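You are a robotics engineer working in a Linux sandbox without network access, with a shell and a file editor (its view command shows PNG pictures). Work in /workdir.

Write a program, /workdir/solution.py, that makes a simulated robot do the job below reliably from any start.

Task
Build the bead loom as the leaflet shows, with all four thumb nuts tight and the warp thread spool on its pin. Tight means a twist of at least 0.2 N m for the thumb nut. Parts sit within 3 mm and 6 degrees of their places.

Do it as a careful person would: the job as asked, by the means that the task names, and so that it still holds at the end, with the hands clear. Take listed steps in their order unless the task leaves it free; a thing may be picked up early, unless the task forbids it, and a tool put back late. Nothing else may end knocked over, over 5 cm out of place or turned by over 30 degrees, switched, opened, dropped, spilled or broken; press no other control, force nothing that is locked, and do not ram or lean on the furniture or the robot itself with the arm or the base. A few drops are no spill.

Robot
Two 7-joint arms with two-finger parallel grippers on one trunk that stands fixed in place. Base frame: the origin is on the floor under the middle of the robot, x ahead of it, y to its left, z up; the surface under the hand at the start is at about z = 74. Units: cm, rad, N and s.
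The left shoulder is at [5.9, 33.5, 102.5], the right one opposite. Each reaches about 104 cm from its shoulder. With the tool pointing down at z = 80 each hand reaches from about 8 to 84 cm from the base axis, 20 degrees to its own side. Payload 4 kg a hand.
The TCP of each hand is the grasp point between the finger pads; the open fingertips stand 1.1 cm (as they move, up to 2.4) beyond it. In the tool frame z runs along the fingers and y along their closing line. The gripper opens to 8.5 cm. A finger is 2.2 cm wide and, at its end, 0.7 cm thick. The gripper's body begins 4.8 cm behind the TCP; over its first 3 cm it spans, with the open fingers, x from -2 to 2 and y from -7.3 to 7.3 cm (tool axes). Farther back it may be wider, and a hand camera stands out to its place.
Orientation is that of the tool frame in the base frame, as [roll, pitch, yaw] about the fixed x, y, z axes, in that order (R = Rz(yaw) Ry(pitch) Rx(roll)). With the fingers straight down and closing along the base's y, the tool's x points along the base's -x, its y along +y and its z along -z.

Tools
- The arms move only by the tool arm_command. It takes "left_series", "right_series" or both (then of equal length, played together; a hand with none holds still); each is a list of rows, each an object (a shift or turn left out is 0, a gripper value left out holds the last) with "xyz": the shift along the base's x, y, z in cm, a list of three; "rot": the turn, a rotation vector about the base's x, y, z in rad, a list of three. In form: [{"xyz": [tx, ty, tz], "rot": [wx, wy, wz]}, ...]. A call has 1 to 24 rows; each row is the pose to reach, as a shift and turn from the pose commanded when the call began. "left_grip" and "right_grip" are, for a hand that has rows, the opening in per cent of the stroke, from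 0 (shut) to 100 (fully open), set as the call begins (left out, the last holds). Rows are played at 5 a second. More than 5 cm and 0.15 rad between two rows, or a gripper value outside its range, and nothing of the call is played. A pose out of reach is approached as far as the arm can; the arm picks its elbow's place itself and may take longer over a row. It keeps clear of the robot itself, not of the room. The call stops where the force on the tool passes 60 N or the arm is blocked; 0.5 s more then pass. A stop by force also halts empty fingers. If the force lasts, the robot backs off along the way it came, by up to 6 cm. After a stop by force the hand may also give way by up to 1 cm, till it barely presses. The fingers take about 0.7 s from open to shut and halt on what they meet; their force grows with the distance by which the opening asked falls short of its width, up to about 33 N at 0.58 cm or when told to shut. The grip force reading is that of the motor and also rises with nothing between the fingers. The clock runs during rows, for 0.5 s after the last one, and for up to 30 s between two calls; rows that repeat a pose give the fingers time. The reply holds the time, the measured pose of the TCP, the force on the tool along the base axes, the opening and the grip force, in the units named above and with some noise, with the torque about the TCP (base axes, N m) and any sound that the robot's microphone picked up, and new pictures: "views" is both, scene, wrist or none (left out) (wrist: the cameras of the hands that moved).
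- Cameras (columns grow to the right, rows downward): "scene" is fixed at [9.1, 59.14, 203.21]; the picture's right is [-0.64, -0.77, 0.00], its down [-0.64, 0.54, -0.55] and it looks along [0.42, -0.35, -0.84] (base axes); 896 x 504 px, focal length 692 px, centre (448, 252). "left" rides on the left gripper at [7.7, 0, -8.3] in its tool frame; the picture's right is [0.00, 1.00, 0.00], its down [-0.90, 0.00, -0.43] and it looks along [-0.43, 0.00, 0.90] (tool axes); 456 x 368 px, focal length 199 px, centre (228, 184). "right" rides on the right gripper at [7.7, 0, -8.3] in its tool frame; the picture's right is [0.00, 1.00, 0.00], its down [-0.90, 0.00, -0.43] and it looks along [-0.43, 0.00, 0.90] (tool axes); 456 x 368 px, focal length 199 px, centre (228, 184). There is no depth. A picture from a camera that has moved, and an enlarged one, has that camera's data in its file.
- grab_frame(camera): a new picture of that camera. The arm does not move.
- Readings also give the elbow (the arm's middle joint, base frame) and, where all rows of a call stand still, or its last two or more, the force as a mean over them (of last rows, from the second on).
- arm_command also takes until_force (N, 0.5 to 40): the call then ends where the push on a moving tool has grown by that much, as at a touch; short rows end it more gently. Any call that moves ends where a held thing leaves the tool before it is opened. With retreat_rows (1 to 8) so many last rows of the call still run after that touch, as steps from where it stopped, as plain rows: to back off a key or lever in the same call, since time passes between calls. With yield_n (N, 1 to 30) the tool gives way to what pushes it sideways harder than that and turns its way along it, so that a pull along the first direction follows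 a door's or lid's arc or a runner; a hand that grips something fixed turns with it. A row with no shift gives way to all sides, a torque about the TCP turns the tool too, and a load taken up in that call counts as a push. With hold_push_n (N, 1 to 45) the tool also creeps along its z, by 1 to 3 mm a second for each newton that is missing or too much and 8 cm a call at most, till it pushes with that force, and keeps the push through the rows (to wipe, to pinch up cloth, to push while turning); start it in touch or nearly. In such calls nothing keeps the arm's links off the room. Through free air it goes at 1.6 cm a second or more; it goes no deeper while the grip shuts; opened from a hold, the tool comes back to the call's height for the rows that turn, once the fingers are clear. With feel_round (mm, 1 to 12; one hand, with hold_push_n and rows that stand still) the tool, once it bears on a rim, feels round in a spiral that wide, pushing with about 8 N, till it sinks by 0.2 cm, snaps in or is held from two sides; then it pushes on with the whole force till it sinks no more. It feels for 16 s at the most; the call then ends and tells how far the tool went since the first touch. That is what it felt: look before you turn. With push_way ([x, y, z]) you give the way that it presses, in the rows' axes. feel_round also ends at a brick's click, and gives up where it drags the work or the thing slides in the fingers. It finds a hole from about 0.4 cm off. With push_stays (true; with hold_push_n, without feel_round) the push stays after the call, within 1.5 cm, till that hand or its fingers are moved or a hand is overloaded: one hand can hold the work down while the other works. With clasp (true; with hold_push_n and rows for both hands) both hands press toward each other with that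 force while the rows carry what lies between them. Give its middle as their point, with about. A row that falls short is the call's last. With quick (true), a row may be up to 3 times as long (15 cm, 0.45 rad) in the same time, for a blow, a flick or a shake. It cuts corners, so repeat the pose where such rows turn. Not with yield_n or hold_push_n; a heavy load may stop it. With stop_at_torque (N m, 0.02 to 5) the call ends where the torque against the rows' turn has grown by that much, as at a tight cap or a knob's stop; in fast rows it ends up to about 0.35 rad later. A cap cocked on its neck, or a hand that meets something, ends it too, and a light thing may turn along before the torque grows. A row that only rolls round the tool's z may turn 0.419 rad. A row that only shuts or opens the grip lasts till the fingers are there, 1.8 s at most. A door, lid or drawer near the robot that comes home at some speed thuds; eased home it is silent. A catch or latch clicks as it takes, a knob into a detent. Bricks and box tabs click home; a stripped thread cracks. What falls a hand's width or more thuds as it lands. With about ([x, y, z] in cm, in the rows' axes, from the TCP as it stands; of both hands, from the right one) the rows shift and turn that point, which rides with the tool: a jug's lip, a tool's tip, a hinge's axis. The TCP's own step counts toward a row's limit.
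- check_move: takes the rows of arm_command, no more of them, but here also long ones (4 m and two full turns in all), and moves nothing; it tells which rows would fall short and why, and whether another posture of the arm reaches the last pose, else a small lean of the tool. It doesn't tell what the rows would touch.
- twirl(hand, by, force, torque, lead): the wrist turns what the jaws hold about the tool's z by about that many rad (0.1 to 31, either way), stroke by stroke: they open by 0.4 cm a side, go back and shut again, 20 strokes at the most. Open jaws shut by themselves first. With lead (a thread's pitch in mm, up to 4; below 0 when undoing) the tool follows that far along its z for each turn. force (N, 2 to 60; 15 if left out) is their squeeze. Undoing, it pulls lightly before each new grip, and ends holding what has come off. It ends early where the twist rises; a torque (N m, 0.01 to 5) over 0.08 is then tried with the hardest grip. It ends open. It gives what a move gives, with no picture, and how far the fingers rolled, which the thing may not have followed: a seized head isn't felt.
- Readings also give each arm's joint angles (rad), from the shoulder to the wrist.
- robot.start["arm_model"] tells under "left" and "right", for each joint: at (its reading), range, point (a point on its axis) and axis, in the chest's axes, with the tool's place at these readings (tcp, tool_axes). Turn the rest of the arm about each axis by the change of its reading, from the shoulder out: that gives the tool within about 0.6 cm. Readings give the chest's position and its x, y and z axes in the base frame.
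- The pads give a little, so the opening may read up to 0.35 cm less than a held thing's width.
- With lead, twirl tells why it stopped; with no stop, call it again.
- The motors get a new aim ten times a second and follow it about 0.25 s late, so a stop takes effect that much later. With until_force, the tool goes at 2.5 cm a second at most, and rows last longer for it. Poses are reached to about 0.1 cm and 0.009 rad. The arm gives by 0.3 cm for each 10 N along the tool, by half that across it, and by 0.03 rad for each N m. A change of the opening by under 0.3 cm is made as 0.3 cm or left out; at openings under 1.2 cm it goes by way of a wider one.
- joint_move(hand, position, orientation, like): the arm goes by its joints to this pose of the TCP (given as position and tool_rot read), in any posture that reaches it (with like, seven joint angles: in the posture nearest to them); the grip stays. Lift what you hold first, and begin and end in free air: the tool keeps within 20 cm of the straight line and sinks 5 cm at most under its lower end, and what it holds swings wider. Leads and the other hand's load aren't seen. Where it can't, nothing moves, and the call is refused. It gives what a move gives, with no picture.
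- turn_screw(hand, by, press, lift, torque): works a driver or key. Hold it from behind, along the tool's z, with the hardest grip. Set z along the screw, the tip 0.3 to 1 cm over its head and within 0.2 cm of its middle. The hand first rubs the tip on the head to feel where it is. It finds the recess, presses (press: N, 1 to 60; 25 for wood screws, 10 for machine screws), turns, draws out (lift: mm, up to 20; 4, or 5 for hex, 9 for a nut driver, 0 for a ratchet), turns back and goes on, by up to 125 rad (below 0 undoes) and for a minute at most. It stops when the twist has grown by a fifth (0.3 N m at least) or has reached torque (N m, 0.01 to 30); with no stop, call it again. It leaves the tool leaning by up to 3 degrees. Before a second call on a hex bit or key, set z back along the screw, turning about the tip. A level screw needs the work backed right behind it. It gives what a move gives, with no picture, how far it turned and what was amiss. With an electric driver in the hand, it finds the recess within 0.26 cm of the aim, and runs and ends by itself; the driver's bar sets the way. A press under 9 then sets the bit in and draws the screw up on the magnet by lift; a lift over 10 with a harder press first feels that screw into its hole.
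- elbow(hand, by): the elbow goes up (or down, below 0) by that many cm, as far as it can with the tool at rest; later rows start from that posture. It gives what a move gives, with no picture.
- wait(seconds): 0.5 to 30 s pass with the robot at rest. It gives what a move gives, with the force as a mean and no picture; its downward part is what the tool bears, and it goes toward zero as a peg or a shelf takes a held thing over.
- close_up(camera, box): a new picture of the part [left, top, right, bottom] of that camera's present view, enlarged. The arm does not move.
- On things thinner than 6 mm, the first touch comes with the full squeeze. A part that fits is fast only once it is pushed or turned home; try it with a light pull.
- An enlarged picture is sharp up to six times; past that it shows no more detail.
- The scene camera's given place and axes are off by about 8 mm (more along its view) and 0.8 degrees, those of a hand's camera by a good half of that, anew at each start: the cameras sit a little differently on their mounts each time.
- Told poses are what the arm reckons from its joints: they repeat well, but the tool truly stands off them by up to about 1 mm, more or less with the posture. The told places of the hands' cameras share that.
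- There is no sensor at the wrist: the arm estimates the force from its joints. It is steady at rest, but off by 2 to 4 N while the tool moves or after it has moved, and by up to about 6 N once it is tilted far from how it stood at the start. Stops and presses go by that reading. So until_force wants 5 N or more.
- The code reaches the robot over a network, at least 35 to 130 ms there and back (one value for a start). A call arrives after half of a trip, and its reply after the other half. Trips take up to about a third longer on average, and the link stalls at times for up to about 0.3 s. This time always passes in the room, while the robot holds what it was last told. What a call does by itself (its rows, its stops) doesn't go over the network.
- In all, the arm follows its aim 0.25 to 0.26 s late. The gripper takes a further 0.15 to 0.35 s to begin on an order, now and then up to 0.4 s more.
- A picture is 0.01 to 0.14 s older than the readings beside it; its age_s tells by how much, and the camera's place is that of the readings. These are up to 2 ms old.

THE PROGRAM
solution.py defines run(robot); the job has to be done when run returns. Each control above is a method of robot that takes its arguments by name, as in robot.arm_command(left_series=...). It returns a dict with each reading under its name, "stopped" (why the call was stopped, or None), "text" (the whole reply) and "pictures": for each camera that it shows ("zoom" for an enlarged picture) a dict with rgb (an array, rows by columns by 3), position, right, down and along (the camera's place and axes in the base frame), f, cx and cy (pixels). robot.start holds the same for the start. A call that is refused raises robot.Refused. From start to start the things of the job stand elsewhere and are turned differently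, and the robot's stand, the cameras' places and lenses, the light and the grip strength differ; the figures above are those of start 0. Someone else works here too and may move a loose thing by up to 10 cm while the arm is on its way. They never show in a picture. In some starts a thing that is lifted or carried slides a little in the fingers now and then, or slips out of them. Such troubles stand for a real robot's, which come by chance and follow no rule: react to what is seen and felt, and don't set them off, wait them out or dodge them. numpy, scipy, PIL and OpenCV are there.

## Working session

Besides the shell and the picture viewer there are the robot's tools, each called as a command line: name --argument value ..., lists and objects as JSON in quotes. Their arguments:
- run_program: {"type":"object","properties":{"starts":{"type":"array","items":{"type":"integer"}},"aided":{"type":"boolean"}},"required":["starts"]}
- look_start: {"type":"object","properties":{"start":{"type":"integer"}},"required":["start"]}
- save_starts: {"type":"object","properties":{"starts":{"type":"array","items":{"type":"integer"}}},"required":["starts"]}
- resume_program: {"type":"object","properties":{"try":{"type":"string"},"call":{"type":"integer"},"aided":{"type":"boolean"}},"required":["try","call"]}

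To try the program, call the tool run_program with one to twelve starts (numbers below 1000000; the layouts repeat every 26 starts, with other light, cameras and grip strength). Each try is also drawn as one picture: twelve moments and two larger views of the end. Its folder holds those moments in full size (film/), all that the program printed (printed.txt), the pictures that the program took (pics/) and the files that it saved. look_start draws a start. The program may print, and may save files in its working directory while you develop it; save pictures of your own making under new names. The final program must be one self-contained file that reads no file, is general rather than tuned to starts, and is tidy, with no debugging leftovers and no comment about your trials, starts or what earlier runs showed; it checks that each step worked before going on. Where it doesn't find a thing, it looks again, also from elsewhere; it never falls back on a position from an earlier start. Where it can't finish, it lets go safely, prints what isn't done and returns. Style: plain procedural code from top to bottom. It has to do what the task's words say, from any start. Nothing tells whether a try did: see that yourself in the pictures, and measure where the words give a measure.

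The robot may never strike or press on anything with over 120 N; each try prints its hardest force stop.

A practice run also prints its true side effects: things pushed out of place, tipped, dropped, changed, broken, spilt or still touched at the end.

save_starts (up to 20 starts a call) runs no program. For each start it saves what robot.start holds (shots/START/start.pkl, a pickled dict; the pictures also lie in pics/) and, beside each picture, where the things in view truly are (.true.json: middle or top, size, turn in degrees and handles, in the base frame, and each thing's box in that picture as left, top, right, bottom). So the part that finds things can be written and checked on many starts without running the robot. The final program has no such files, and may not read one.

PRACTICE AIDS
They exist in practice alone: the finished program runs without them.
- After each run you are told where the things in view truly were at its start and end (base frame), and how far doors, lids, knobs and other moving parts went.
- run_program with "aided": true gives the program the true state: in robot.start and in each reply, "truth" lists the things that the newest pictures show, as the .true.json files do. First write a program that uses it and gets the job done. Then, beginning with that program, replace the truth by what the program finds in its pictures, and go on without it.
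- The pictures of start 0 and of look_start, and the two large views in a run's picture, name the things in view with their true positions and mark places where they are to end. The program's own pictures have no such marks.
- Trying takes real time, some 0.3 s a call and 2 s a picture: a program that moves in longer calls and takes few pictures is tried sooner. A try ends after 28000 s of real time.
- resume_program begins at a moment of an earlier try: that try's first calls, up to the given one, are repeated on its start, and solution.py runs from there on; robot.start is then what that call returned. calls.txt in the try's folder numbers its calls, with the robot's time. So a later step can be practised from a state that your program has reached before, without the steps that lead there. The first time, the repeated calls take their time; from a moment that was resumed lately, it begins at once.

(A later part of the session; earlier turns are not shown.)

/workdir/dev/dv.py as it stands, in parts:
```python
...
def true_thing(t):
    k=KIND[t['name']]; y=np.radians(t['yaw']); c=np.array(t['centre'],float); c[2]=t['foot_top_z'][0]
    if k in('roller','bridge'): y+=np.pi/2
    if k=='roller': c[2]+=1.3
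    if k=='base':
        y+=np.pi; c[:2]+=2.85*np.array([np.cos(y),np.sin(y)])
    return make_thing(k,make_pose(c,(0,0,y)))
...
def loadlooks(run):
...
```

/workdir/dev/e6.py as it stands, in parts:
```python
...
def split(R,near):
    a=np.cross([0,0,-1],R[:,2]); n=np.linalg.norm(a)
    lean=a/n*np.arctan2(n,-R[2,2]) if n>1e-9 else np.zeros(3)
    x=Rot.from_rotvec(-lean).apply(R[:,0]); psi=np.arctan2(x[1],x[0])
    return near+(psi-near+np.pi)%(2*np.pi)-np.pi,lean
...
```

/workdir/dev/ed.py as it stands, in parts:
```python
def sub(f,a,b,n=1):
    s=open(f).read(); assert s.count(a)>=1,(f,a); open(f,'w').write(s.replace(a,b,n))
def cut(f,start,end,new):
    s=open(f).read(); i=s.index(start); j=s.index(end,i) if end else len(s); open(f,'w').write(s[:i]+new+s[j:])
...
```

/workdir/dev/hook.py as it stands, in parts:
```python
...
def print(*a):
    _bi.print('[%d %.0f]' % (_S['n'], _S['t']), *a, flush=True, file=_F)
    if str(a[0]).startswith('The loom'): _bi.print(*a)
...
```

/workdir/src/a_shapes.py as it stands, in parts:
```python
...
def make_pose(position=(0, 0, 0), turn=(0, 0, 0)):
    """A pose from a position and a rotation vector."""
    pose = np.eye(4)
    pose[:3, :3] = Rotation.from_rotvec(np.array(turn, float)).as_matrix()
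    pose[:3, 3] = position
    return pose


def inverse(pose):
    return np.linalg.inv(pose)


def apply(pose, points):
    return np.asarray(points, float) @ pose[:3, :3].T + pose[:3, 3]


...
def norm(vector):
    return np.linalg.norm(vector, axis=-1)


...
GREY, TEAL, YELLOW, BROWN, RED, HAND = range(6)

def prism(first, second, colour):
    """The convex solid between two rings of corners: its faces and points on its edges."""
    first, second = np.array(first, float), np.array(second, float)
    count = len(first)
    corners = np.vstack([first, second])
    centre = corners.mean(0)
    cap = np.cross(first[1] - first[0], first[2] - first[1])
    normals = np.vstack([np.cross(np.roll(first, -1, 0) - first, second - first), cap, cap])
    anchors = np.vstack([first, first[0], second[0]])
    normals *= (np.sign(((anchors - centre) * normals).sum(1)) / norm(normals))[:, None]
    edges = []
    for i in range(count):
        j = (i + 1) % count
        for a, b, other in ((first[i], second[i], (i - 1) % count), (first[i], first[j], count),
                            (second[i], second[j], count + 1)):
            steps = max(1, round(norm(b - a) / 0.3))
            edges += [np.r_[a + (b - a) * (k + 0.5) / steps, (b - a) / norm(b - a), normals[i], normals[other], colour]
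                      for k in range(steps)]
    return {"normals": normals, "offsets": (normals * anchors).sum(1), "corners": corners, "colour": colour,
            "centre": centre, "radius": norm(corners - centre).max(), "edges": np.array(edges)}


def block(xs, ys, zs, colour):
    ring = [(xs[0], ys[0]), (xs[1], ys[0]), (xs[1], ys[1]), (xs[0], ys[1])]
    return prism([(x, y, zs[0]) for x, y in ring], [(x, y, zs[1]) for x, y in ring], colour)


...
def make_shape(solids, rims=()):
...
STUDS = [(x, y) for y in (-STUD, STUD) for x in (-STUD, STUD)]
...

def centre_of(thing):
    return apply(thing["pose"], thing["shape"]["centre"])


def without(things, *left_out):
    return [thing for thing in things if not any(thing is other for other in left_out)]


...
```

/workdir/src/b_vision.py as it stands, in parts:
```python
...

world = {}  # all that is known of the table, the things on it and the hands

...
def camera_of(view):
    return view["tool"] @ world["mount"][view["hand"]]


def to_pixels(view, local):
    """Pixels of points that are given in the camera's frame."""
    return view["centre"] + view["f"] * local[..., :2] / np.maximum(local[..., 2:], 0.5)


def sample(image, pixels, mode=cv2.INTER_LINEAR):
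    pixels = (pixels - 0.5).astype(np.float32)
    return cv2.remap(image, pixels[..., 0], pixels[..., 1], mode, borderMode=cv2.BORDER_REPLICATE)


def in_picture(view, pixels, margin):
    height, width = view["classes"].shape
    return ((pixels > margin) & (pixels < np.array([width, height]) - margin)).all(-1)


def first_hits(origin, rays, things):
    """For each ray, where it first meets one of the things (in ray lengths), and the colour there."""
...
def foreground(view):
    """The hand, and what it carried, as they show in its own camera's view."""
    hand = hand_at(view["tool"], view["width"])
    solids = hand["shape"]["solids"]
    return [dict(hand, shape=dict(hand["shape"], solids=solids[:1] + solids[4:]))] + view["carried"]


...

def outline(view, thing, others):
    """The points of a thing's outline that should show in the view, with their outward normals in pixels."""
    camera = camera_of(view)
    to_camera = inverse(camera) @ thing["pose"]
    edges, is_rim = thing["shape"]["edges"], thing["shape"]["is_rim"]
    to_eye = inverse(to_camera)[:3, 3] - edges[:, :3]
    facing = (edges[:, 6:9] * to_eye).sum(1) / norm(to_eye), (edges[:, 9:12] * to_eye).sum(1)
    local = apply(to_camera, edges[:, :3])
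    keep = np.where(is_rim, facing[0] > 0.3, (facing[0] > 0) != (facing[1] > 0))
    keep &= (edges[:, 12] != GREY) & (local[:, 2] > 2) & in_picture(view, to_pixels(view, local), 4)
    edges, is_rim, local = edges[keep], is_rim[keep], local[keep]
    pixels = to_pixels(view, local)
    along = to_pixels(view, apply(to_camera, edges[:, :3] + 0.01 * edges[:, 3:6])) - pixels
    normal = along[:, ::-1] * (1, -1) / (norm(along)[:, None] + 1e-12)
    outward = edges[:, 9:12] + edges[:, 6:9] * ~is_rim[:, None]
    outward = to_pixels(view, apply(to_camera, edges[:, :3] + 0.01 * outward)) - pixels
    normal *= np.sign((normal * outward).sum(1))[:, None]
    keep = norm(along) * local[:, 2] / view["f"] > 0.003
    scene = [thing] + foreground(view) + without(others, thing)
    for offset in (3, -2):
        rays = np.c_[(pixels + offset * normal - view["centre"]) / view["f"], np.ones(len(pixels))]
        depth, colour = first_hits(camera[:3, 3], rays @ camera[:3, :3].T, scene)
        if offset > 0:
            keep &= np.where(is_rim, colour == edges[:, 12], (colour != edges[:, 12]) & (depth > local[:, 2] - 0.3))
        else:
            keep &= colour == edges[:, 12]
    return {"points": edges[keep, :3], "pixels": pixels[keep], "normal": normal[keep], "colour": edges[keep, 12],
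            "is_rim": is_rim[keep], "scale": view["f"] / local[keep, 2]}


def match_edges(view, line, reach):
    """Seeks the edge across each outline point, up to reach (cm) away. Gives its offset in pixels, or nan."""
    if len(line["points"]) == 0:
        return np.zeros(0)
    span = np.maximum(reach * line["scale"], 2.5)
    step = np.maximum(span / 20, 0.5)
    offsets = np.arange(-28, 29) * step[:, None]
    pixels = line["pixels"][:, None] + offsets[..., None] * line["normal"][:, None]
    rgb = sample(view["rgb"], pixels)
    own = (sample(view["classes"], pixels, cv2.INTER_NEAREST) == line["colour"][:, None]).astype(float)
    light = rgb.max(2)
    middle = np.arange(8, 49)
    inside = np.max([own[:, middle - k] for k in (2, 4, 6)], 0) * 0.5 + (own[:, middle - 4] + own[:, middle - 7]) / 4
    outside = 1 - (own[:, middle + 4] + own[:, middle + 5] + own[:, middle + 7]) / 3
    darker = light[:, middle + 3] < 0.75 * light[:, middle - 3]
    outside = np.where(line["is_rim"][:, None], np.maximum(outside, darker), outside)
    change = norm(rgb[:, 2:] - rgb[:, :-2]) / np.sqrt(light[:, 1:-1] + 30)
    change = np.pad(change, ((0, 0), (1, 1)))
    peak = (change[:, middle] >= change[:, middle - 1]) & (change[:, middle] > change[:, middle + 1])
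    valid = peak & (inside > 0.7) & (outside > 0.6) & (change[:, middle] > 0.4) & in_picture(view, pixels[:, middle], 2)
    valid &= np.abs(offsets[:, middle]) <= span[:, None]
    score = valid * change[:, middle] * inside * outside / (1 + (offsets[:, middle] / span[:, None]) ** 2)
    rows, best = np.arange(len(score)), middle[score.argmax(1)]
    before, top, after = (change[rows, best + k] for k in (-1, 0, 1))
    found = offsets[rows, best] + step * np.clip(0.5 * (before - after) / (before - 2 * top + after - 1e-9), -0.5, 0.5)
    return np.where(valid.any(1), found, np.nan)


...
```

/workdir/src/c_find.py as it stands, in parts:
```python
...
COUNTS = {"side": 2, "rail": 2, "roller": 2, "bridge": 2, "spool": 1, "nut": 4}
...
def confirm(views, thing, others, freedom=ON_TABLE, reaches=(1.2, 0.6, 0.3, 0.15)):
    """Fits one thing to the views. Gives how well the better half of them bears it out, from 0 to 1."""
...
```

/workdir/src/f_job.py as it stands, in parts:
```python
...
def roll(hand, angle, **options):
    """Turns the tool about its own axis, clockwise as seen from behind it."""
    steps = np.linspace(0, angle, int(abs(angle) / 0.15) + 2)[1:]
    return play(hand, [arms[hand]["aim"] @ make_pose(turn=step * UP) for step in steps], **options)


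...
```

```bash
cd /workdir && cat dev/ed.py dev/build.py dev/hook.py dev/dv.py dev/t12.py dev/x0.py dev/mont.py; ls runs; ls runs/013_start41 | head -30; du -sh runs; df -h . | tail -1
```

```text
def sub(f,a,b,n=1):
    s=open(f).read(); assert s.count(a)>=1,(f,a); open(f,'w').write(s.replace(a,b,n))
def cut(f,start,end,new):
    s=open(f).read(); i=s.index(start); j=s.index(end,i) if end else len(s); open(f,'w').write(s[:i]+new+s[j:])
import glob
A,B,C,D,E,F=[(glob.glob('/workdir/src/%s_*.py'%k)+[None])[0] for k in 'abcdef']
import glob,sys,re
src=''.join(open(f).read() for f in sorted(glob.glob('/workdir/src/[a-z]_*.py')))
if 'final' in sys.argv:
    src=''.join(l for l in src.splitlines(True) if not l.rstrip().endswith('#D'))
else:
    src+=open('/workdir/dev/hook.py').read()
    for f in sys.argv[1:]: src+=open(f).read()
open('/workdir/solution.py','w').write(src); compile(src,'s','exec'); print(len(src.splitlines()),'lines')


import pickle as _pk, builtins as _bi, time as _tm, traceback as _tb
np.set_printoptions(precision=3, suppress=True, linewidth=200)
_LOG = []; _S = {'t': 0, 'n': 0}
_F = open('log.txt', 'w')
def print(*a):
    _bi.print('[%d %.0f]' % (_S['n'], _S['t']), *a, flush=True, file=_F)
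    if str(a[0]).startswith('The loom'): _bi.print(*a)
class _Spy:
    def __init__(s, r): s.r = r; s.start = r.start; s.Refused = r.Refused
    def __getattr__(s, k):
        f = getattr(s.r, k)
        def g(*a, **kw):
            _S['n'] += 1
            r = f(*a, **kw); _S['t'] = r.get('time', _S['t']); _S['last'] = r
            snd = [l for l in r.get('text', '').split('\n') if 'sound' in l.lower() or 'heard' in l.lower()]
            if snd: print('   SOUND', snd)
            return r
        return g
_look = look
def look(hand):
    v = _look(hand); a = arms[hand]; r = _S['last']
    _LOG.append(dict(n=_S['n'], hand=hand, pic=r['pictures'][hand], width=a['width'], truth=r.get('truth'), mount=world['mount'][hand],
                     held=(a['held']['kind'], a['in_hand']) if a['held'] else None,
                     things=[(t['kind'], t['pose']) for t in all_things()], nfit=len(world['fitted'])))
    return v
_cc = colour_cast
def colour_cast(pictures):
    _S.setdefault('survey', []).append(pictures)
    return _cc(pictures)
_run = run
def run(robot):
    t0 = _tm.process_time()
    try: _run(_Spy(robot))
    except Exception: _bi.print(_tb.format_exc())
    print('cpu %.0f' % (_tm.process_time() - t0))
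    _pk.dump((_LOG, world.get('gains')), open('looks.pkl', 'wb')); _pk.dump(_S.get('survey'), open('survey.pkl', 'wb'))
import pickle,glob,sys,time
from PIL import Image
for f in sorted(glob.glob('/workdir/src/[a-c]_*.py')): exec(compile(open(f).read(),f,'exec'))
np.set_printoptions(precision=3,suppress=True,linewidth=170)
KIND={'loom base':'base','loom side':'side','loom top rail':'rail','warp roller':'roller','spring bridge':'bridge','warp thread spool':'spool','thumb nut':'nut'}
def true_thing(t):
    k=KIND[t['name']]; y=np.radians(t['yaw']); c=np.array(t['centre'],float); c[2]=t['foot_top_z'][0]
    if k in('roller','bridge'): y+=np.pi/2
    if k=='roller': c[2]+=1.3
    if k=='base':
        y+=np.pi; c[:2]+=2.85*np.array([np.cos(y),np.sin(y)])
    return make_thing(k,make_pose(c,(0,0,y)))
def loadlog(f):
    L,T=pickle.load(open(f,'rb'))
    world['gains']={h:colour_cast([p for p in L if p['hand']==h and p['tag']=='survey']) for h in HANDS}
    world['mount']={h:NOMINAL_MOUNT.copy() for h in HANDS}; world['table']=74.0; world['top']=np.ones(GRID.shape[:2],bool)
    V=[dict(make_view(p['hand'],p,p['width']),tag=p['tag']) for p in L]
    return V,[true_thing(t) for t in T if t['name'] in KIND]
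PAL=np.array([[128,128,128],[0,200,200],[255,230,0],[120,60,20],[255,0,80],[0,0,0]],np.uint8)
def draw(view,things,others=(),k=1,reach=.15):
    im=cv2.resize(view['rgb'].astype(np.uint8),None,fx=k,fy=k,interpolation=cv2.INTER_CUBIC)
    for t in things:
        l=outline(view,t,list(things)+list(others)); f=match_edges(view,l,reach)
        for p,g,s in zip(l['pixels'],f,l['scale']):
            u,v=(p*k).astype(int); im[max(v-(k>1),0):v+1,max(u-(k>1),0):u+1]=(0,255,0) if abs(g)<1+.1*s else (255,0,255)
    return im
def show(ims,cols=4,out='/tmp/a.png'):
    ims=list(ims); ims+=[ims[0]*0]*(-len(ims)%cols)
    Image.fromarray(np.vstack([np.hstack(ims[i:i+cols]) for i in range(0,len(ims),cols)])).save(out)
def off(a,b):
    d=inverse(b['pose'])@a['pose']; return np.r_[d[:3,3],np.degrees(turn_of(d))]

def loadlooks(run):
    L,g=pickle.load(open('/workdir/runs/%s/looks.pkl'%run,'rb'))
    world['gains']=g; world['table']=74.0; world['top']=np.ones(GRID.shape[:2],bool)
    world['mount']={h:NOMINAL_MOUNT.copy() for h in HANDS}
    for l in L: world['mount'][l['hand']]=l['mount']
    for l in L:
        v=l['view']=make_view(l['hand'],l['pic'],l['width'])
        if l['held']: v['carried']=[make_thing(l['held'][0],v['tool']@l['held'][1])]
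        l['T']=[make_thing(k,p) for k,p in l['things']]
    return L
# offline planning over the layouts, from the true places
import json,glob
exec(open('/workdir/dev/dv.py').read())
for f in sorted(glob.glob('/workdir/src/[d-z]_*.py')): exec(compile(open(f).read(),f,'exec'))
for i in map(int,sys.argv[1:]):
    T={}
    for f in glob.glob(f'/workdir/shots/{i}/**/*.true.json',recursive=True):
        J=json.load(open(f)); J=J if isinstance(J,list) else J.get('things',J)
        for t in J: T[t['name'],tuple(t['centre'])]=t
    th=[true_thing(t) for t in T.values() if t['name'] in KIND]
    base=[t for t in th if t['kind']=='base'][0]; c=centre_of(base)
    lf=make_thing('leaflet',make_pose((max([c[0]+14]+[apply(t['pose'],t['shape']['corners'])[:,0].max()+3 for t in th if abs(centre_of(t)[1]-c[1])<22]),c[1],74)))
    world.update(table=74.,base=base,fitted=[],loose=without(th,base),fixtures=[lf],failures=[],top=(GRID[...,0]>c[0]-19)&(GRID[...,1]<64)&(GRID[...,1]>-54))
    for a in arms.values(): a.update(held=None)
    t0=time.time(); out=['%d n%d'%(i,len(th))]
    def do(plan): plan['part']['pose']=plan['put']['pose']
    while not studs_in_reach(base['pose'],.3):
        shift,swept,in_way=plan_drag()
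        if in_way:
            p=plan_relay(in_way[:1],keep_out=swept)
            if not p: out.append('NOCLEAR'); break
            do(p); out.append('clear-'+in_way[0]['kind'])
        else: move_loom(shifted(base['pose'],shift)); out.append('drag%.0f,%.0f'%tuple(shift[:2]))
    for kind,seats,entry in STEPS:
        for seat in sorted(seats,key=lambda seat:-(base['pose']@seat)[0,3]):
            for _ in range(3):
                parts=[p for p in world['loose'] if p['kind']==kind]
                if not parts: break
                p=plan_direct(parts,base['pose']@seat)
                if p:
                    do(p); world['loose']=without(world['loose'],p['part']); world['fitted'].append(p['part']); out.append('%s%s%.1f'%(kind[:2],p['hand'][0].upper(),p['grasp']['cost'])+('' if p['take']['opening']>p['grasp']['width']+1.7 else '!%.1f'%(p['take']['opening']-p['grasp']['width']))); break
                p=plan_relay(parts,base['pose']@seat)
                if not p: out.append('NOWAY-%s%s'%(kind,[centre_of(q)[:2].round() for q in parts])); break
                out.append('[relay %s %s%.1f %s>%s]'%(kind,p['hand'][0],p['grasp']['cost'],centre_of(p['part'])[:2].round(),p['put']['pose'][:2,3].round())); do(p)
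    print(' '.join(out),'%.0fs'%(time.time()-t0),flush=True)
import numpy as np
np.set_printoptions(precision=3, suppress=True, linewidth=200)
from scipy.spatial.transform import Rotation as Rot
H='left'
def show(tag,r):
    T=[(t['name'],t['centre'],t['yaw'],t.get('tilt')) for t in (r.get('truth') or []) if t['name']=='loom base' or (t['name']=='thumb nut' and t['centre'][2]>75.5)]
    print(tag,'t',r['time'],r[H+'_position'],'F',r[H+'_ft_force'],'M',r[H+'_wrist_torque'],'w',r[H+'_width'],'q7',r[H+'_joint angles'][6],r['stopped'],T,[l for l in r['text'].split('\n') if 'heard' in l or 'felt' in l or 'since' in l],flush=True)
    return r
def cmd(robot,tag,rows,**kw):
    return show(tag,robot.arm_command(**{H+'_series':rows},**kw))
def line(d,n): return [{'xyz':list(np.array(d,float)*k/n)} for k in range(1,n+1)]
def roll(a,step=0.4):
    n=int(np.ceil(abs(a)/step)); return [{'rot':[0,0,-a*k/n]} for k in range(1,n+1)]
STILL=[{'xyz':[0,0,0]}]*4
import sys
from PIL import Image, ImageDraw
def mont(files,out='/tmp/a.png',cols=4,size=(456,368)):
    rows=(len(files)+cols-1)//cols
    W=Image.new('RGB',(size[0]*cols,size[1]*rows))
    for i,f in enumerate(files):
        im=Image.open(f).convert('RGB'); im.thumbnail(size); ImageDraw.Draw(im).text((2,2),f.split('/')[-1][:-4],fill=(255,0,255))
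        W.paste(im,((i%cols)*size[0],(i//cols)*size[1]))
    W.save(out)
if __name__=='__main__':
    cols=int(sys.argv[1]); w=int(sys.argv[2])
    mont(sys.argv[3:],cols=cols,size=(w,w*368//456))
003_start2
004_start9
005_start9
006_start9
007_start22
007_start4
007_start9
008_start1
008_start22
008_start6
009_start12
009_start13
009_start25
009_start3
009_start6
009_start8
010_start19
010_start2
010_start3
010_start9
011_start3
012_start3
013_start26
013_start27
013_start29
013_start31
013_start33
013_start35
013_start36
013_start37
013_start40
013_start41
013_start42
013_start43
calls.txt
film
film.png
log.txt
looks.pkl
pics
printed.txt
solution.py
survey.pkl
1.7G	runs
/dev/vda        252G  3.2G   79G   4% /
```

```bash
cd /workdir && sed -n 1,200p runs/013_start41/log.txt | cut -c1-220
```

```text
[24 55] leaflet 0.84
[24 55]    found side [57.567 42.705 76.   ] 0.98
[24 55]    found side [57.356 53.826 76.   ] 0.89
[24 55]    found rail [58.731 23.685 74.6  ] 0.98
[24 55]    found rail [66.391 35.792 74.6  ] 0.98
[24 55]    found roller [ 79.336 -30.52   75.269] 0.97
[24 55]    found roller [ 65.317 -29.951  75.269] 0.97
[24 55]    found bridge [ 48.641 -39.094  75.675] 0.85
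[24 55]    found bridge [ 54.018 -24.02   75.675] 0.83
[24 55]    found spool [ 57.344 -40.584  76.5  ] 0.65
[24 55]    found nut [ 46.061 -15.119  74.8  ] 0.88
[24 55]    found nut [59.558 28.695 74.8  ] 0.79
[24 55]    found nut [46.661 -5.744 74.8  ] 0.77
[24 55]    found nut [48.446  7.841 74.8  ] 0.77
[33 101] mount left [ 0.416  0.247 -0.561] [-0.006 -0.002 -0.   ]
[42 124] mount right [ 0.117 -0.082  0.238] [0.003 0.002 0.009]
[42 124] fit side left cost 0.00 [57.617 42.474 76.   ] -> [68.513  1.291] 3.4000000000000004 2.6
[46 136]    seen side 0.95 [57.533 42.709 76.   ] [-0.085  0.235  0.   ]
[50 145]    grip left side 1.6 [-0.003  0.008 -0.062] [0.001 0.    0.003]
[53 151]    held 0.91 0.92 [0.066 0.076] -0.005 [0.069 0.063 0.009] w 1.6
[53 151]    loom False score 0.96 [-0.     0.025] 0.0008 [2.    0.021]
[55 153]    held 0.93 0.95 [0.074 0.084] -0.006 [0.067 0.062 0.009] w 1.6
[55 153]    loom False score 0.96 [-0.    -0.002] -0.0001 [2.    0.015]
[57 155]    miss [-0.012 -0.003] [ 0.002 -0.003 -0.003]
[58 160]    pushed 0 left 0.01 [0.048 0.027] [-1.  -0.8  2.8]
[62 165]    loom False score 0.71 [0.067 0.042] 0.0022 [0.04  0.013]
[62 165]    seated 0.89 [0.249 0.008 0.302] [-0.006 -0.014 -0.007]
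[66 174]    loom False score 0.77 [ 0.05  -0.019] -0.0014 [0.016 0.008]
[66 174]    seated 0.88 [0.226 0.01  0.485] [ 0.001 -0.006 -0.006]
[66 174]    NOT SEATED
[66 174] fit side left cost 0.00 [57.329 53.814 76.   ] -> [59.723  3.436] 3.4000000000000004 2.6
[69 179]    seen side 0.97 [57.309 53.771 76.   ] [-0.02  -0.043  0.   ]
[73 188]    grip left side 1.6 [-0.027  0.011 -0.012] [-0.002  0.002  0.001]
[76 194]    held 0.85 0.86 [0.039 0.066] -0.002 [0.064 0.06  0.009] w 1.6
[78 196]    held 0.81 0.83 [0.035 0.063] -0.002 [0.065 0.06  0.009] w 1.6
[78 196]    loom False score 0.91 [-0.013  0.012] 0.0015 [0.019 0.021]
[80 198]    held 0.84 0.85 [0.037 0.061] -0.002 [0.069 0.063 0.009] w 1.6
[80 198]    loom False score 0.45 [ 0.001 -0.013] -0.0009 [0.019 0.015]
[82 200]    miss [0.023 0.022] [-0.001 -0.002 -0.002]
[83 205]    pushed 0 left 0.02 [0.003 0.032] [-1.5 -0.5  2.9]
[87 210]    loom False score 0.49 [-0.099 -0.019] -0.0026 [0.043 0.014]
[87 210]    seated 0.85 [-0.003 -0.08   0.417] [-0.002  0.009  0.003]
[91 219]    loom False score 0.77 [0.099 0.001] 0.0006 [0.022 0.009]
[91 219]    seated 0.94 [-0.109 -0.093  0.427] [-0.005  0.008  0.003]
[91 219]    NOT SEATED
[91 219] fit roller right cost 1.80 [ 79.354 -30.555  75.269] -> [66.939 14.593] 4.2 3.4
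[95 226]    seen roller 0.98 [ 79.338 -30.514  75.269] [-0.016  0.041 -0.   ]
[99 235]    grip right roller 2.41 [ 0.065  0.036 -0.012] [-0.003 -0.001  0.002]
[102 241]    held 0.91 0.95 [-0.065  0.019] 0.022 [0.028 0.05  0.013] w 2.41
[104 243]    held 0.87 0.91 [-0.014  0.063] 0.035 [0.041 0.06  0.017] w 2.41
[104 243]    loom False score 0.91 [-0.117  0.061] -0.0028 [0.028 0.019]
[104 243]    notches [array([12.495, -4.655]), array([12.489,  4.566])]
[106 244]    held 0.82 0.91 [-0.101  0.121] 0.003 [0.057 0.066 0.02 ] w 2.41
[106 244]    loom False score 0.45 [-0.001 -0.001] -0.0002 [0.021 0.018]
[106 244]    notches [array([12.497, -4.669]), array([12.482,  4.558])]
[108 247]    miss [-0.029  0.005] [ 0.     0.001 -0.001]
[109 249]    pushed 0 left -0.02 [0.051 0.025] [-2.9  0.2  1.8]
[113 254]    loom False score 0.56 [-0.027 -0.031] 0.0022 [0.021 0.081]
[113 254]    seated 0.87 [ 0.076 -0.068 -0.059] [ 0.    -0.004 -0.004]
[113 254] fit roller right cost 0.00 [ 65.227 -29.98   75.269] -> [61.239 -9.898] 4.2 3.4
[116 259]    seen roller 0.97 [ 65.277 -29.895  75.269] [ 0.049  0.085 -0.   ]
[120 268]    grip right roller 2.37 [ 0.003  0.017 -0.018] [-0.001  0.     0.   ]
[123 273]    held 0.88 0.90 [-0.015  0.085] 0.011 [0.026 0.058 0.009] w 2.37
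[125 275]    held 0.89 0.94 [-0.012  0.098] 0.009 [0.025 0.056 0.009] w 2.37
[125 275]    loom False score 0.94 [ 0.065 -0.009] 0.0003 [0.016 0.012]
[125 275]    notches [array([-12.526,  -4.538]), array([-12.519,   4.51 ])]
[127 277]    held 0.90 0.96 [-0.013  0.097] 0.008 [0.024 0.057 0.009] w 2.37
[127 277]    loom False score 0.93 [-0.006  0.018] 0.0005 [0.012 0.01 ]
[127 277]    notches [array([-12.561,  -4.553]), array([-12.517,   4.507])]
[129 279]    miss [ 0.018 -0.016] [-0.002 -0.002  0.002]
[130 282]    pushed 0 left -0.04 [ 0.038 -0.026] [-1.7 -0.3  2.4]
[134 287]    loom False score 0.93 [-0.066  0.   ] 0.0010 [0.028 0.015]
[134 287]    seated 0.88 [0.106 0.049 0.064] [ 0.    -0.008 -0.006]
[134 287] fit bridge left cost 1.35 [ 53.9   -23.841  75.675] -> [66.116 11.24 ] 3.2 2.4
[138 296]    seen bridge 0.76 [ 54.023 -23.931  75.675] [ 0.123 -0.09   0.   ]
[142 305]    grip left bridge 1.4 [0.029 0.019 0.012] [-0.002 -0.001  0.   ]
[145 310]    held 0.59 0.58 [0.106 0.214] 0.075 [0.092 0.137 0.074] w 1.4
[147 312]    held 0.51 0.60 [-0.024  0.138] 0.005 [0.05  0.191 0.073] w 1.4
[147 312]    loom False score 0.91 [0.148 0.077] 0.0017 [0.022 0.015]
[147 312]    notches [array([ 9.093, -4.736]), array([9.166, 4.474])]
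[149 314]    held 0.57 0.61 [-0.021  0.173] -0.004 [0.053 0.237 0.086] w 1.4
[149 314]    loom False score 0.86 [-0.02  -0.003] -0.0015 [0.018 0.011]
[149 314]    notches [array([ 9.094, -4.696]), array([9.163, 4.517])]
[151 317]    miss [-0.043 -0.03 ] [-0.001 -0.004  0.001]
[152 319]    pushed 0 left -0.04 [ 0.027 -0.02 ] [-3.1  0.   1.9]
[156 323]    loom False score 0.79 [ 0.007 -0.035] -0.0008 [0.025 0.015]
[156 323]    seated 0.79 [ 0.024 -0.051  0.004] [ 0.002 -0.002  0.01 ]
[156 323] fit bridge right cost 0.00 [ 48.656 -39.113  75.675] -> [61.978 -6.55 ] 3.2 2.4
[160 330]    seen bridge 0.90 [ 48.675 -39.015  75.675] [0.019 0.098 0.   ]
[164 339]    grip right bridge 1.4 [-0.013  0.023 -0.   ] [ 0.002 -0.002 -0.002]
[167 344]    held 0.53 0.57 [-0.078  0.187] 0.044 [0.07  0.189 0.033] w 1.4
[169 346]    held 0.59 0.64 [-0.137  0.003] 0.077 [0.065 0.152 0.035] w 1.4
[169 346]    loom False score 0.92 [-0.091 -0.047] 0.0006 [0.016 0.011]
[169 346]    notches [array([-9.31 , -4.559]), array([-9.23 ,  4.495])]
[171 348]    held 0.51 0.61 [-0.137 -0.008] 0.081 [0.064 0.148 0.035] w 1.4
[171 348]    loom False score 0.93 [-0.018 -0.006] -0.0002 [0.013 0.009]
[171 348]    notches [array([-9.301, -4.572]), array([-9.225,  4.517])]
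[173 351]    miss [0.001 0.004] [0.002 0.    0.004]
[174 353]    pushed 0 left -0.04 [0.091 0.034] [-0.1  0.1  2. ]
[178 358]    loom False score 0.92 [0.002 0.025] 0.0000 [0.021 0.013]
[178 358]    seated 0.92 [ 0.149 -0.007  0.081] [0.003 0.004 0.005]
[178 358] fit rail left cost 0.00 [58.682 23.457 74.6  ] -> [68.434  1.295] 3.4000000000000004 2.6
[182 364]    seen rail 0.99 [58.727 23.659 74.6  ] [ 0.045  0.203 -0.   ]
[186 373]    grip left rail 1.6 [ 0.    -0.031  0.008] [ 0.002 -0.     0.   ]
[189 378]    held 0.96 0.97 [0.037 0.076] -0.004 [0.06  0.08  0.011] w 1.6
[189 378]    loom False score 0.00 [-0.009  0.304] -0.0601 [2. 2.]
[189 378] Trying again: the base isn't where it was.
[191 386]    held 0.98 0.98 [-0.041 -0.017] 0.003 [0.062 0.079 0.01 ] w 1.6
[195 394] fit rail left cost 0.00 [63.  23.  74.6] -> [68.434  1.295] 3.4000000000000004 2.6
[198 397]    seen rail 0.99 [62.99  23.003 74.6  ] [-0.01   0.003 -0.   ]
[202 406]    grip left rail 1.6 [-0.027 -0.032 -0.042] [-0.002 -0.002  0.   ]
[205 411]    held 0.97 0.97 [0.054 0.08 ] -0.001 [0.059 0.081 0.011] w 1.6
[205 411]    loom False score 0.00 [0.017 0.552] -0.0336 [2. 2.]
[205 411]    loom True score 0.19 [ 5.419 -2.846] 0.0020 [0.057 0.12 ]
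[205 411] Trying again: the base isn't where it was.
[207 419]    held 0.98 0.98 [-0.005  0.005] 0.004 [0.061 0.079 0.011] w 1.6
[211 426] fit rail left cost 0.00 [65.  23.  74.6] -> [68.434  1.295] 3.4000000000000004 2.6
[214 429]    seen rail 0.99 [65.074 22.977 74.6  ] [ 0.074 -0.023 -0.   ]
[218 437]    grip left rail 1.6 [ 0.005 -0.004 -0.002] [-0.    -0.003 -0.   ]
[221 443]    held 0.96 0.98 [0.031 0.08 ] -0.003 [0.063 0.083 0.011] w 1.6
[221 443]    loom False score 0.00 [ 0. -0.] -0.0000 [2. 2.]
[221 443] Trying again: the base isn't where it was.
[223 450]    held 0.98 0.98 [-0.054 -0.018] 0.003 [0.062 0.079 0.01 ] w 1.6
[227 457] fit rail left cost 0.00 [65.  23.  74.6] -> [68.434  1.295] 3.4000000000000004 2.6
[230 460]    seen rail 0.99 [65.037 23.052 74.6  ] [ 0.037  0.052 -0.   ]
[234 468]    grip left rail 1.6 [ 0.023 -0.003 -0.012] [-0.     0.005  0.003]
[237 474]    held 0.96 0.97 [0.092 0.138] -0.010 [0.06  0.079 0.011] w 1.6
[237 474]    loom False score 0.00 [ 0. -0.] 0.0000 [2. 2.]
[237 474] Trying again: the base isn't where it was.
[239 481]    held 0.98 0.98 [0.001 0.014] -0.003 [0.062 0.08  0.011] w 1.6
[243 489] fit rail left cost 0.00 [65.  23.  74.6] -> [68.434  1.295] 3.4000000000000004 2.6
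[246 492]    seen rail 0.99 [65.102 23.014 74.6  ] [ 0.102  0.014 -0.   ]
[250 500]    grip left rail 1.6 [-0.009 -0.035 -0.012] [ 0.001 -0.002  0.001]
[253 506]    held 0.95 0.97 [0.036 0.083] -0.003 [0.06  0.08  0.011] w 1.6
[253 506]    loom False score 0.00 [-0.008  0.305] -0.0605 [2. 2.]
[253 506] Trying again: the base isn't where it was.
[255 513]    held 0.98 0.98 [-0.026 -0.003] 0.002 [0.06  0.078 0.01 ] w 1.6
[259 520] fit rail left cost 0.00 [65.  23.  74.6] -> [68.434  1.295] 3.4000000000000004 2.6
[262 523]    seen rail 0.99 [65.013 22.995 74.6  ] [ 0.013 -0.005 -0.   ]
[266 532]    grip left rail 1.6 [-0.021  0.061 -0.042] [ 0.002 -0.    -0.   ]
[269 538]    held 0.96 0.96 [0.095 0.125] -0.008 [0.058 0.079 0.011] w 1.6
[269 538]    loom False score 0.00 [0.018 0.603] -0.0276 [2. 2.]
[269 538] Trying again: the base isn't where it was.
[271 544]    held 0.98 0.98 [0.02  0.023] 0.003 [0.059 0.078 0.011] w 1.6
[275 551] The loom isn't finished: a rail couldn't be fitted.
[276 553] cpu 72
```

```bash
cd /workdir && cp -r src src_013 && python3 - <<'EOF'
exec(open('dev/ed.py').read())
sub(A,'''def centre_of(thing):''','''def joined(things):
    """These things as one, in the frame of the first."""
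    frame = inverse(things[0]["pose"])
    return dict(things[0], shape=make_shape([prism(*np.split(apply(frame @ thing["pose"], solid["corners"]), 2), solid["colour"])
                                             for thing in things for solid in thing["shape"]["solids"]]))


def centre_of(thing):''')
cut(A,'def prism(','def block(','''def prism(first, second, colour):
    """The convex solid between two rings of corners: its faces, and points on its edges.

    An edge point holds its place, the edge's direction, the normals of the two faces that meet there, and the colour.
    """
    first, second = np.array(first, float), np.array(second, float)
    corners, count = np.vstack([first, second]), len(first)
    centre = corners.mean(0)
    cap = np.cross(first[1] - first[0], first[2] - first[1])
    normals = np.vstack([np.cross(np.roll(first, -1, 0) - first, second - first), cap, cap])
    anchors = np.vstack([first, first[0], second[0]])
    normals *= (np.sign(((anchors - centre) * normals).sum(1)) / norm(normals))[:, None]
    starts = np.vstack([first, first, second])
    spans = np.vstack([second, np.roll(first, -1, 0), np.roll(second, -1, 0)]) - starts
    faces = np.c_[np.tile(normals[:count], (3, 1)),
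                  np.vstack([np.roll(normals[:count], 1, 0), normals[count:].repeat(count, 0)])]
    steps = np.maximum(np.round(norm(spans) / 0.3), 1).astype(int)
    edge = np.arange(3 * count).repeat(steps)
    share = (np.arange(len(edge)) - (np.cumsum(steps) - steps)[edge] + 0.5) / steps[edge]
    edges = np.c_[starts[edge] + share[:, None] * spans[edge], (spans / norm(spans)[:, None])[edge], faces[edge],
                  np.full(len(edge), colour)]
    return {"normals": normals, "offsets": (normals * anchors).sum(1), "corners": corners, "colour": colour,
            "centre": centre, "radius": norm(corners - centre).max(), "edges": edges}


''')
EOF
cat > /tmp/t.py <<'EOF'
import numpy as np
a={};b={}
exec(open('/workdir/src_013/a_shapes.py').read(),a); exec(open('/workdir/src/a_shapes.py').read(),b)
for k in a['SHAPES']:
    x,y=[np.round(s['SHAPES'][k]['edges'],5)+0.0 for s in (a,b)]
    print(k,x.shape,y.shape,set(map(tuple,x))==set(map(tuple,y)))
EOF
python3 /tmp/t.py
python3 - <<'EOF'
exec(open('/workdir/dev/dv.py').read())
L=loadlooks('013_start31')
l=L[40]; print(l['truth'][:3]); print(len(L))
EOF
```

```text
base (2172, 13) (2172, 13) True
stud (336, 13) (336, 13) True
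side (1096, 13) (1096, 13) True
rail (504, 13) (504, 13) True
roller (1200, 13) (1200, 13) True
bridge (412, 13) (412, 13) True
nut (288, 13) (288, 13) True
spool (624, 13) (624, 13) True
leaflet (936, 13) (936, 13) True
[{'name': 'loom base', 'centre': [65.7, 9.0, 77.9], 'size': [36.5, 13.2, 7.8], 'yaw': -86.0, 'tilt': 0, 'foot_top_z': [74.0, 81.8]}, {'name': 'loom side', 'centre': [61.1, 11.4, 77.8], 'size': [29.0, 1.6, 4.0], 'yaw': -85.0, 'tilt': 0, 'foot_top_z': [75.8, 79.8]}, {'name': 'loom top rail', 'centre': [64.1, 33.7, 74.6], 'size': [29.0, 1.6, 1.2], 'yaw': 172.0, 'tilt': 0, 'foot_top_z': [74.0, 75.2]}]
91
```

```bash
cd /workdir && python3 - <<'EOF'
exec(open('dev/ed.py').read())
cut(B,'def outline(','def match_edges(','''def outline(view, thing, others):
    """The points of a thing's outline that should show in the view, with their outward normals in pixels.

    Steel has no colour of its own: where it hides something coloured, its outline counts as that thing's.
    """
    camera = camera_of(view)
    to_camera = inverse(camera) @ thing["pose"]
    edges, is_rim = thing["shape"]["edges"], thing["shape"]["is_rim"]
    to_eye = inverse(to_camera)[:3, 3] - edges[:, :3]
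    facing = (edges[:, 6:9] * to_eye).sum(1) / norm(to_eye), (edges[:, 9:12] * to_eye).sum(1)
    local = apply(to_camera, edges[:, :3])
    keep = np.where(is_rim, facing[0] > 0.3, (facing[0] > 0) != (facing[1] > 0))
    keep &= (local[:, 2] > 2) & in_picture(view, to_pixels(view, local), 4)
    edges, is_rim, local = edges[keep], is_rim[keep], local[keep]
    pixels, own = to_pixels(view, local), edges[:, 12]
    along = to_pixels(view, apply(to_camera, edges[:, :3] + 0.01 * edges[:, 3:6])) - pixels
    normal = along[:, ::-1] * (1, -1) / (norm(along)[:, None] + 1e-12)
    outward = edges[:, 9:12] + edges[:, 6:9] * ~is_rim[:, None]
    outward = to_pixels(view, apply(to_camera, edges[:, :3] + 0.01 * outward)) - pixels
    normal *= np.sign((normal * outward).sum(1))[:, None]
    scene = [thing] + foreground(view) + without(others, thing)
    (depth, outer), (front, inner) = [first_hits(camera[:3, 3], rays_through(view, pixels + offset * normal), scene)
                                      for offset in (3, -2)]
    keep = (norm(along) * local[:, 2] / view["f"] > 0.003) & (inner == own)
    keep &= np.where(is_rim, outer == own, (outer != own) & (depth > local[:, 2] - 0.3))
    steel = own == GREY
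    keep &= ~steel | (np.isin(outer, (TEAL, YELLOW, BROWN)) & (thing["kind"] == "base") & STUD_EDGES)
    normal[steel] *= -1
    return {"points": edges[keep, :3], "pixels": pixels[keep], "normal": normal[keep],
            "colour": np.where(steel, outer, own)[keep], "is_rim": is_rim[keep], "scale": view["f"] / local[keep, 2]}


''')
sub(B,'def sample(image','''def rays_through(view, pixels):
    return np.c_[(pixels - view["centre"]) / view["f"], np.ones(len(pixels))] @ camera_of(view)[:3, :3].T


def sample(image''')
sub(B,'world = {}','STUD_EDGES = True\nworld = {}')
EOF
cat > dev/t20.py <<'EOF'
exec(open('/workdir/dev/dv.py').read())
rng=np.random.default_rng(0)
S=np.array([(x,y,7.8) for x,y in STUDS])
out=[]
for run in sys.argv[1:]:
    L=loadlooks('013_start'+run)
    for l in L:
        tb=[true_thing(t) for t in l['truth'] or [] if t['name']=='loom base']
        if not tb or not l['held'] or l['nfit']<1: continue
        base=l['T'][0]; v=l['view']; world['mount'][l['hand']]=l['mount']
        if norm(v['tool'][:2,3]-base['pose'][:2,3])>20 or rng.random()<.4: continue
        tb=tb[0]
        if norm(tb['pose'][:2,3]-base['pose'][:2,3])>3: tb['pose']=tb['pose']@make_pose((-5.7,0,0),(0,0,np.pi))
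        fitted=l['T'][1:1+l['nfit']]; rest=l['T'][1+l['nfit']:]
        noise=make_pose((*rng.normal(0,.3,2),0),(0,0,rng.normal(0,.015)))
        near=np.argmin(norm(apply(base['pose'],S)-v['tool'][:3,3]))
        row=[]
        for mode in range(3):
            STUD_EDGES=mode==2
            if mode==0: th=dict(base); others=fitted+rest; th['pose']=base['pose']@noise; sh=th['pose']@inverse(base['pose']); others=[dict(f,pose=sh@f['pose']) for f in fitted]+rest
            else: th=joined([base]+fitted); th['pose']=base['pose']@noise; others=rest
            t0=time.time(); sc=confirm([v],th,others); 
            e=(apply(th['pose'],S)-apply(tb['pose'],S))[near]@base['pose'][:3,:3]
            row+=[sc,*e[:2]]
        out.append((l['held'][0],row))
        if '-v' in sys.argv[0] or max(abs(row[7]),abs(row[8]))>.25 or row[6]<.6: print(run,l['n'],l['held'][0],'z %.1f'%v['tool'][2,3],np.array(row),th['spread'][[0,1,5]],'%.2fs'%(time.time()-t0),flush=True)
for k in COUNTS:
    r=np.array([row for kind,row in out if kind==k])
    if len(r): print(k,len(r),'median',np.median(np.abs(r),0),'p90',np.percentile(np.abs(r),90,axis=0)[[1,2,4,5,7,8]])
EOF
(python3 dev/t20.py 26 27 29 31 33 35 > /tmp/o1.txt &  python3 dev/t20.py 36 40 41 42 43 > /tmp/o2.txt; wait); cat /tmp/o1.txt /tmp/o2.txt
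```

```text
27 182 bridge z 88.2 [ 0.     0.009  0.066  0.577 -0.04  -0.105  0.582 -0.043 -0.107] [0.015 0.011 0.001] 0.09s
27 275 rail z 91.0 [ 0.782  0.023  0.055  0.173 -0.05   0.193  0.168 -0.102  0.207] [0.028 0.034 0.004] 0.09s
27 277 rail z 86.9 [ 0.    -0.333  0.021  0.343  0.277  0.109  0.21  -0.418  0.107] [0.079 0.018 0.003] 0.09s
27 279 rail z 85.8 [0.    0.821 0.038 0.366 0.265 0.114 0.294 0.271 0.112] [0.03  0.018 0.003] 0.08s
side 15 median [0.739 0.108 0.088 0.95  0.038 0.101 0.923 0.051 0.101] p90 [0.586 0.309 0.115 0.163 0.122 0.164]
rail 48 median [0.    0.101 0.055 0.845 0.024 0.051 0.794 0.031 0.052] p90 [0.327 0.266 0.074 0.11  0.097 0.108]
roller 24 median [0.927 0.06  0.058 0.897 0.072 0.049 0.88  0.074 0.044] p90 [0.181 0.16  0.176 0.155 0.168 0.154]
bridge 23 median [0.875 0.055 0.043 0.888 0.086 0.046 0.854 0.081 0.047] p90 [0.105 0.131 0.133 0.107 0.124 0.107]
spool 4 median [0.885 0.056 0.034 0.877 0.028 0.035 0.868 0.032 0.035] p90 [0.099 0.037 0.135 0.051 0.132 0.05 ]
nut 58 median [0.064 0.056 0.054 0.885 0.081 0.05  0.862 0.07  0.048] p90 [0.194 0.212 0.158 0.138 0.159 0.137]
41 104 roller z 87.1 [ 0.247 -0.261 -0.042  0.574 -0.142 -0.07   0.571 -0.147 -0.071] [0.026 0.011 0.001] 0.05s
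side 13 median [0.    0.105 0.042 0.937 0.055 0.072 0.928 0.055 0.069] p90 [0.312 0.371 0.189 0.174 0.187 0.173]
rail 35 median [0.    0.129 0.063 0.862 0.039 0.06  0.799 0.039 0.06 ] p90 [0.45  0.161 0.12  0.109 0.111 0.111]
roller 19 median [0.886 0.035 0.044 0.871 0.029 0.034 0.859 0.043 0.032] p90 [0.233 0.113 0.158 0.087 0.166 0.092]
bridge 25 median [0.882 0.04  0.048 0.88  0.049 0.045 0.843 0.049 0.045] p90 [0.158 0.116 0.137 0.09  0.141 0.09 ]
spool 3 median [0.925 0.069 0.023 0.872 0.087 0.022 0.838 0.083 0.021] p90 [0.129 0.045 0.111 0.025 0.107 0.024]
nut 29 median [0.241 0.134 0.043 0.907 0.067 0.046 0.897 0.032 0.044] p90 [0.257 0.091 0.101 0.106 0.103 0.106]
```

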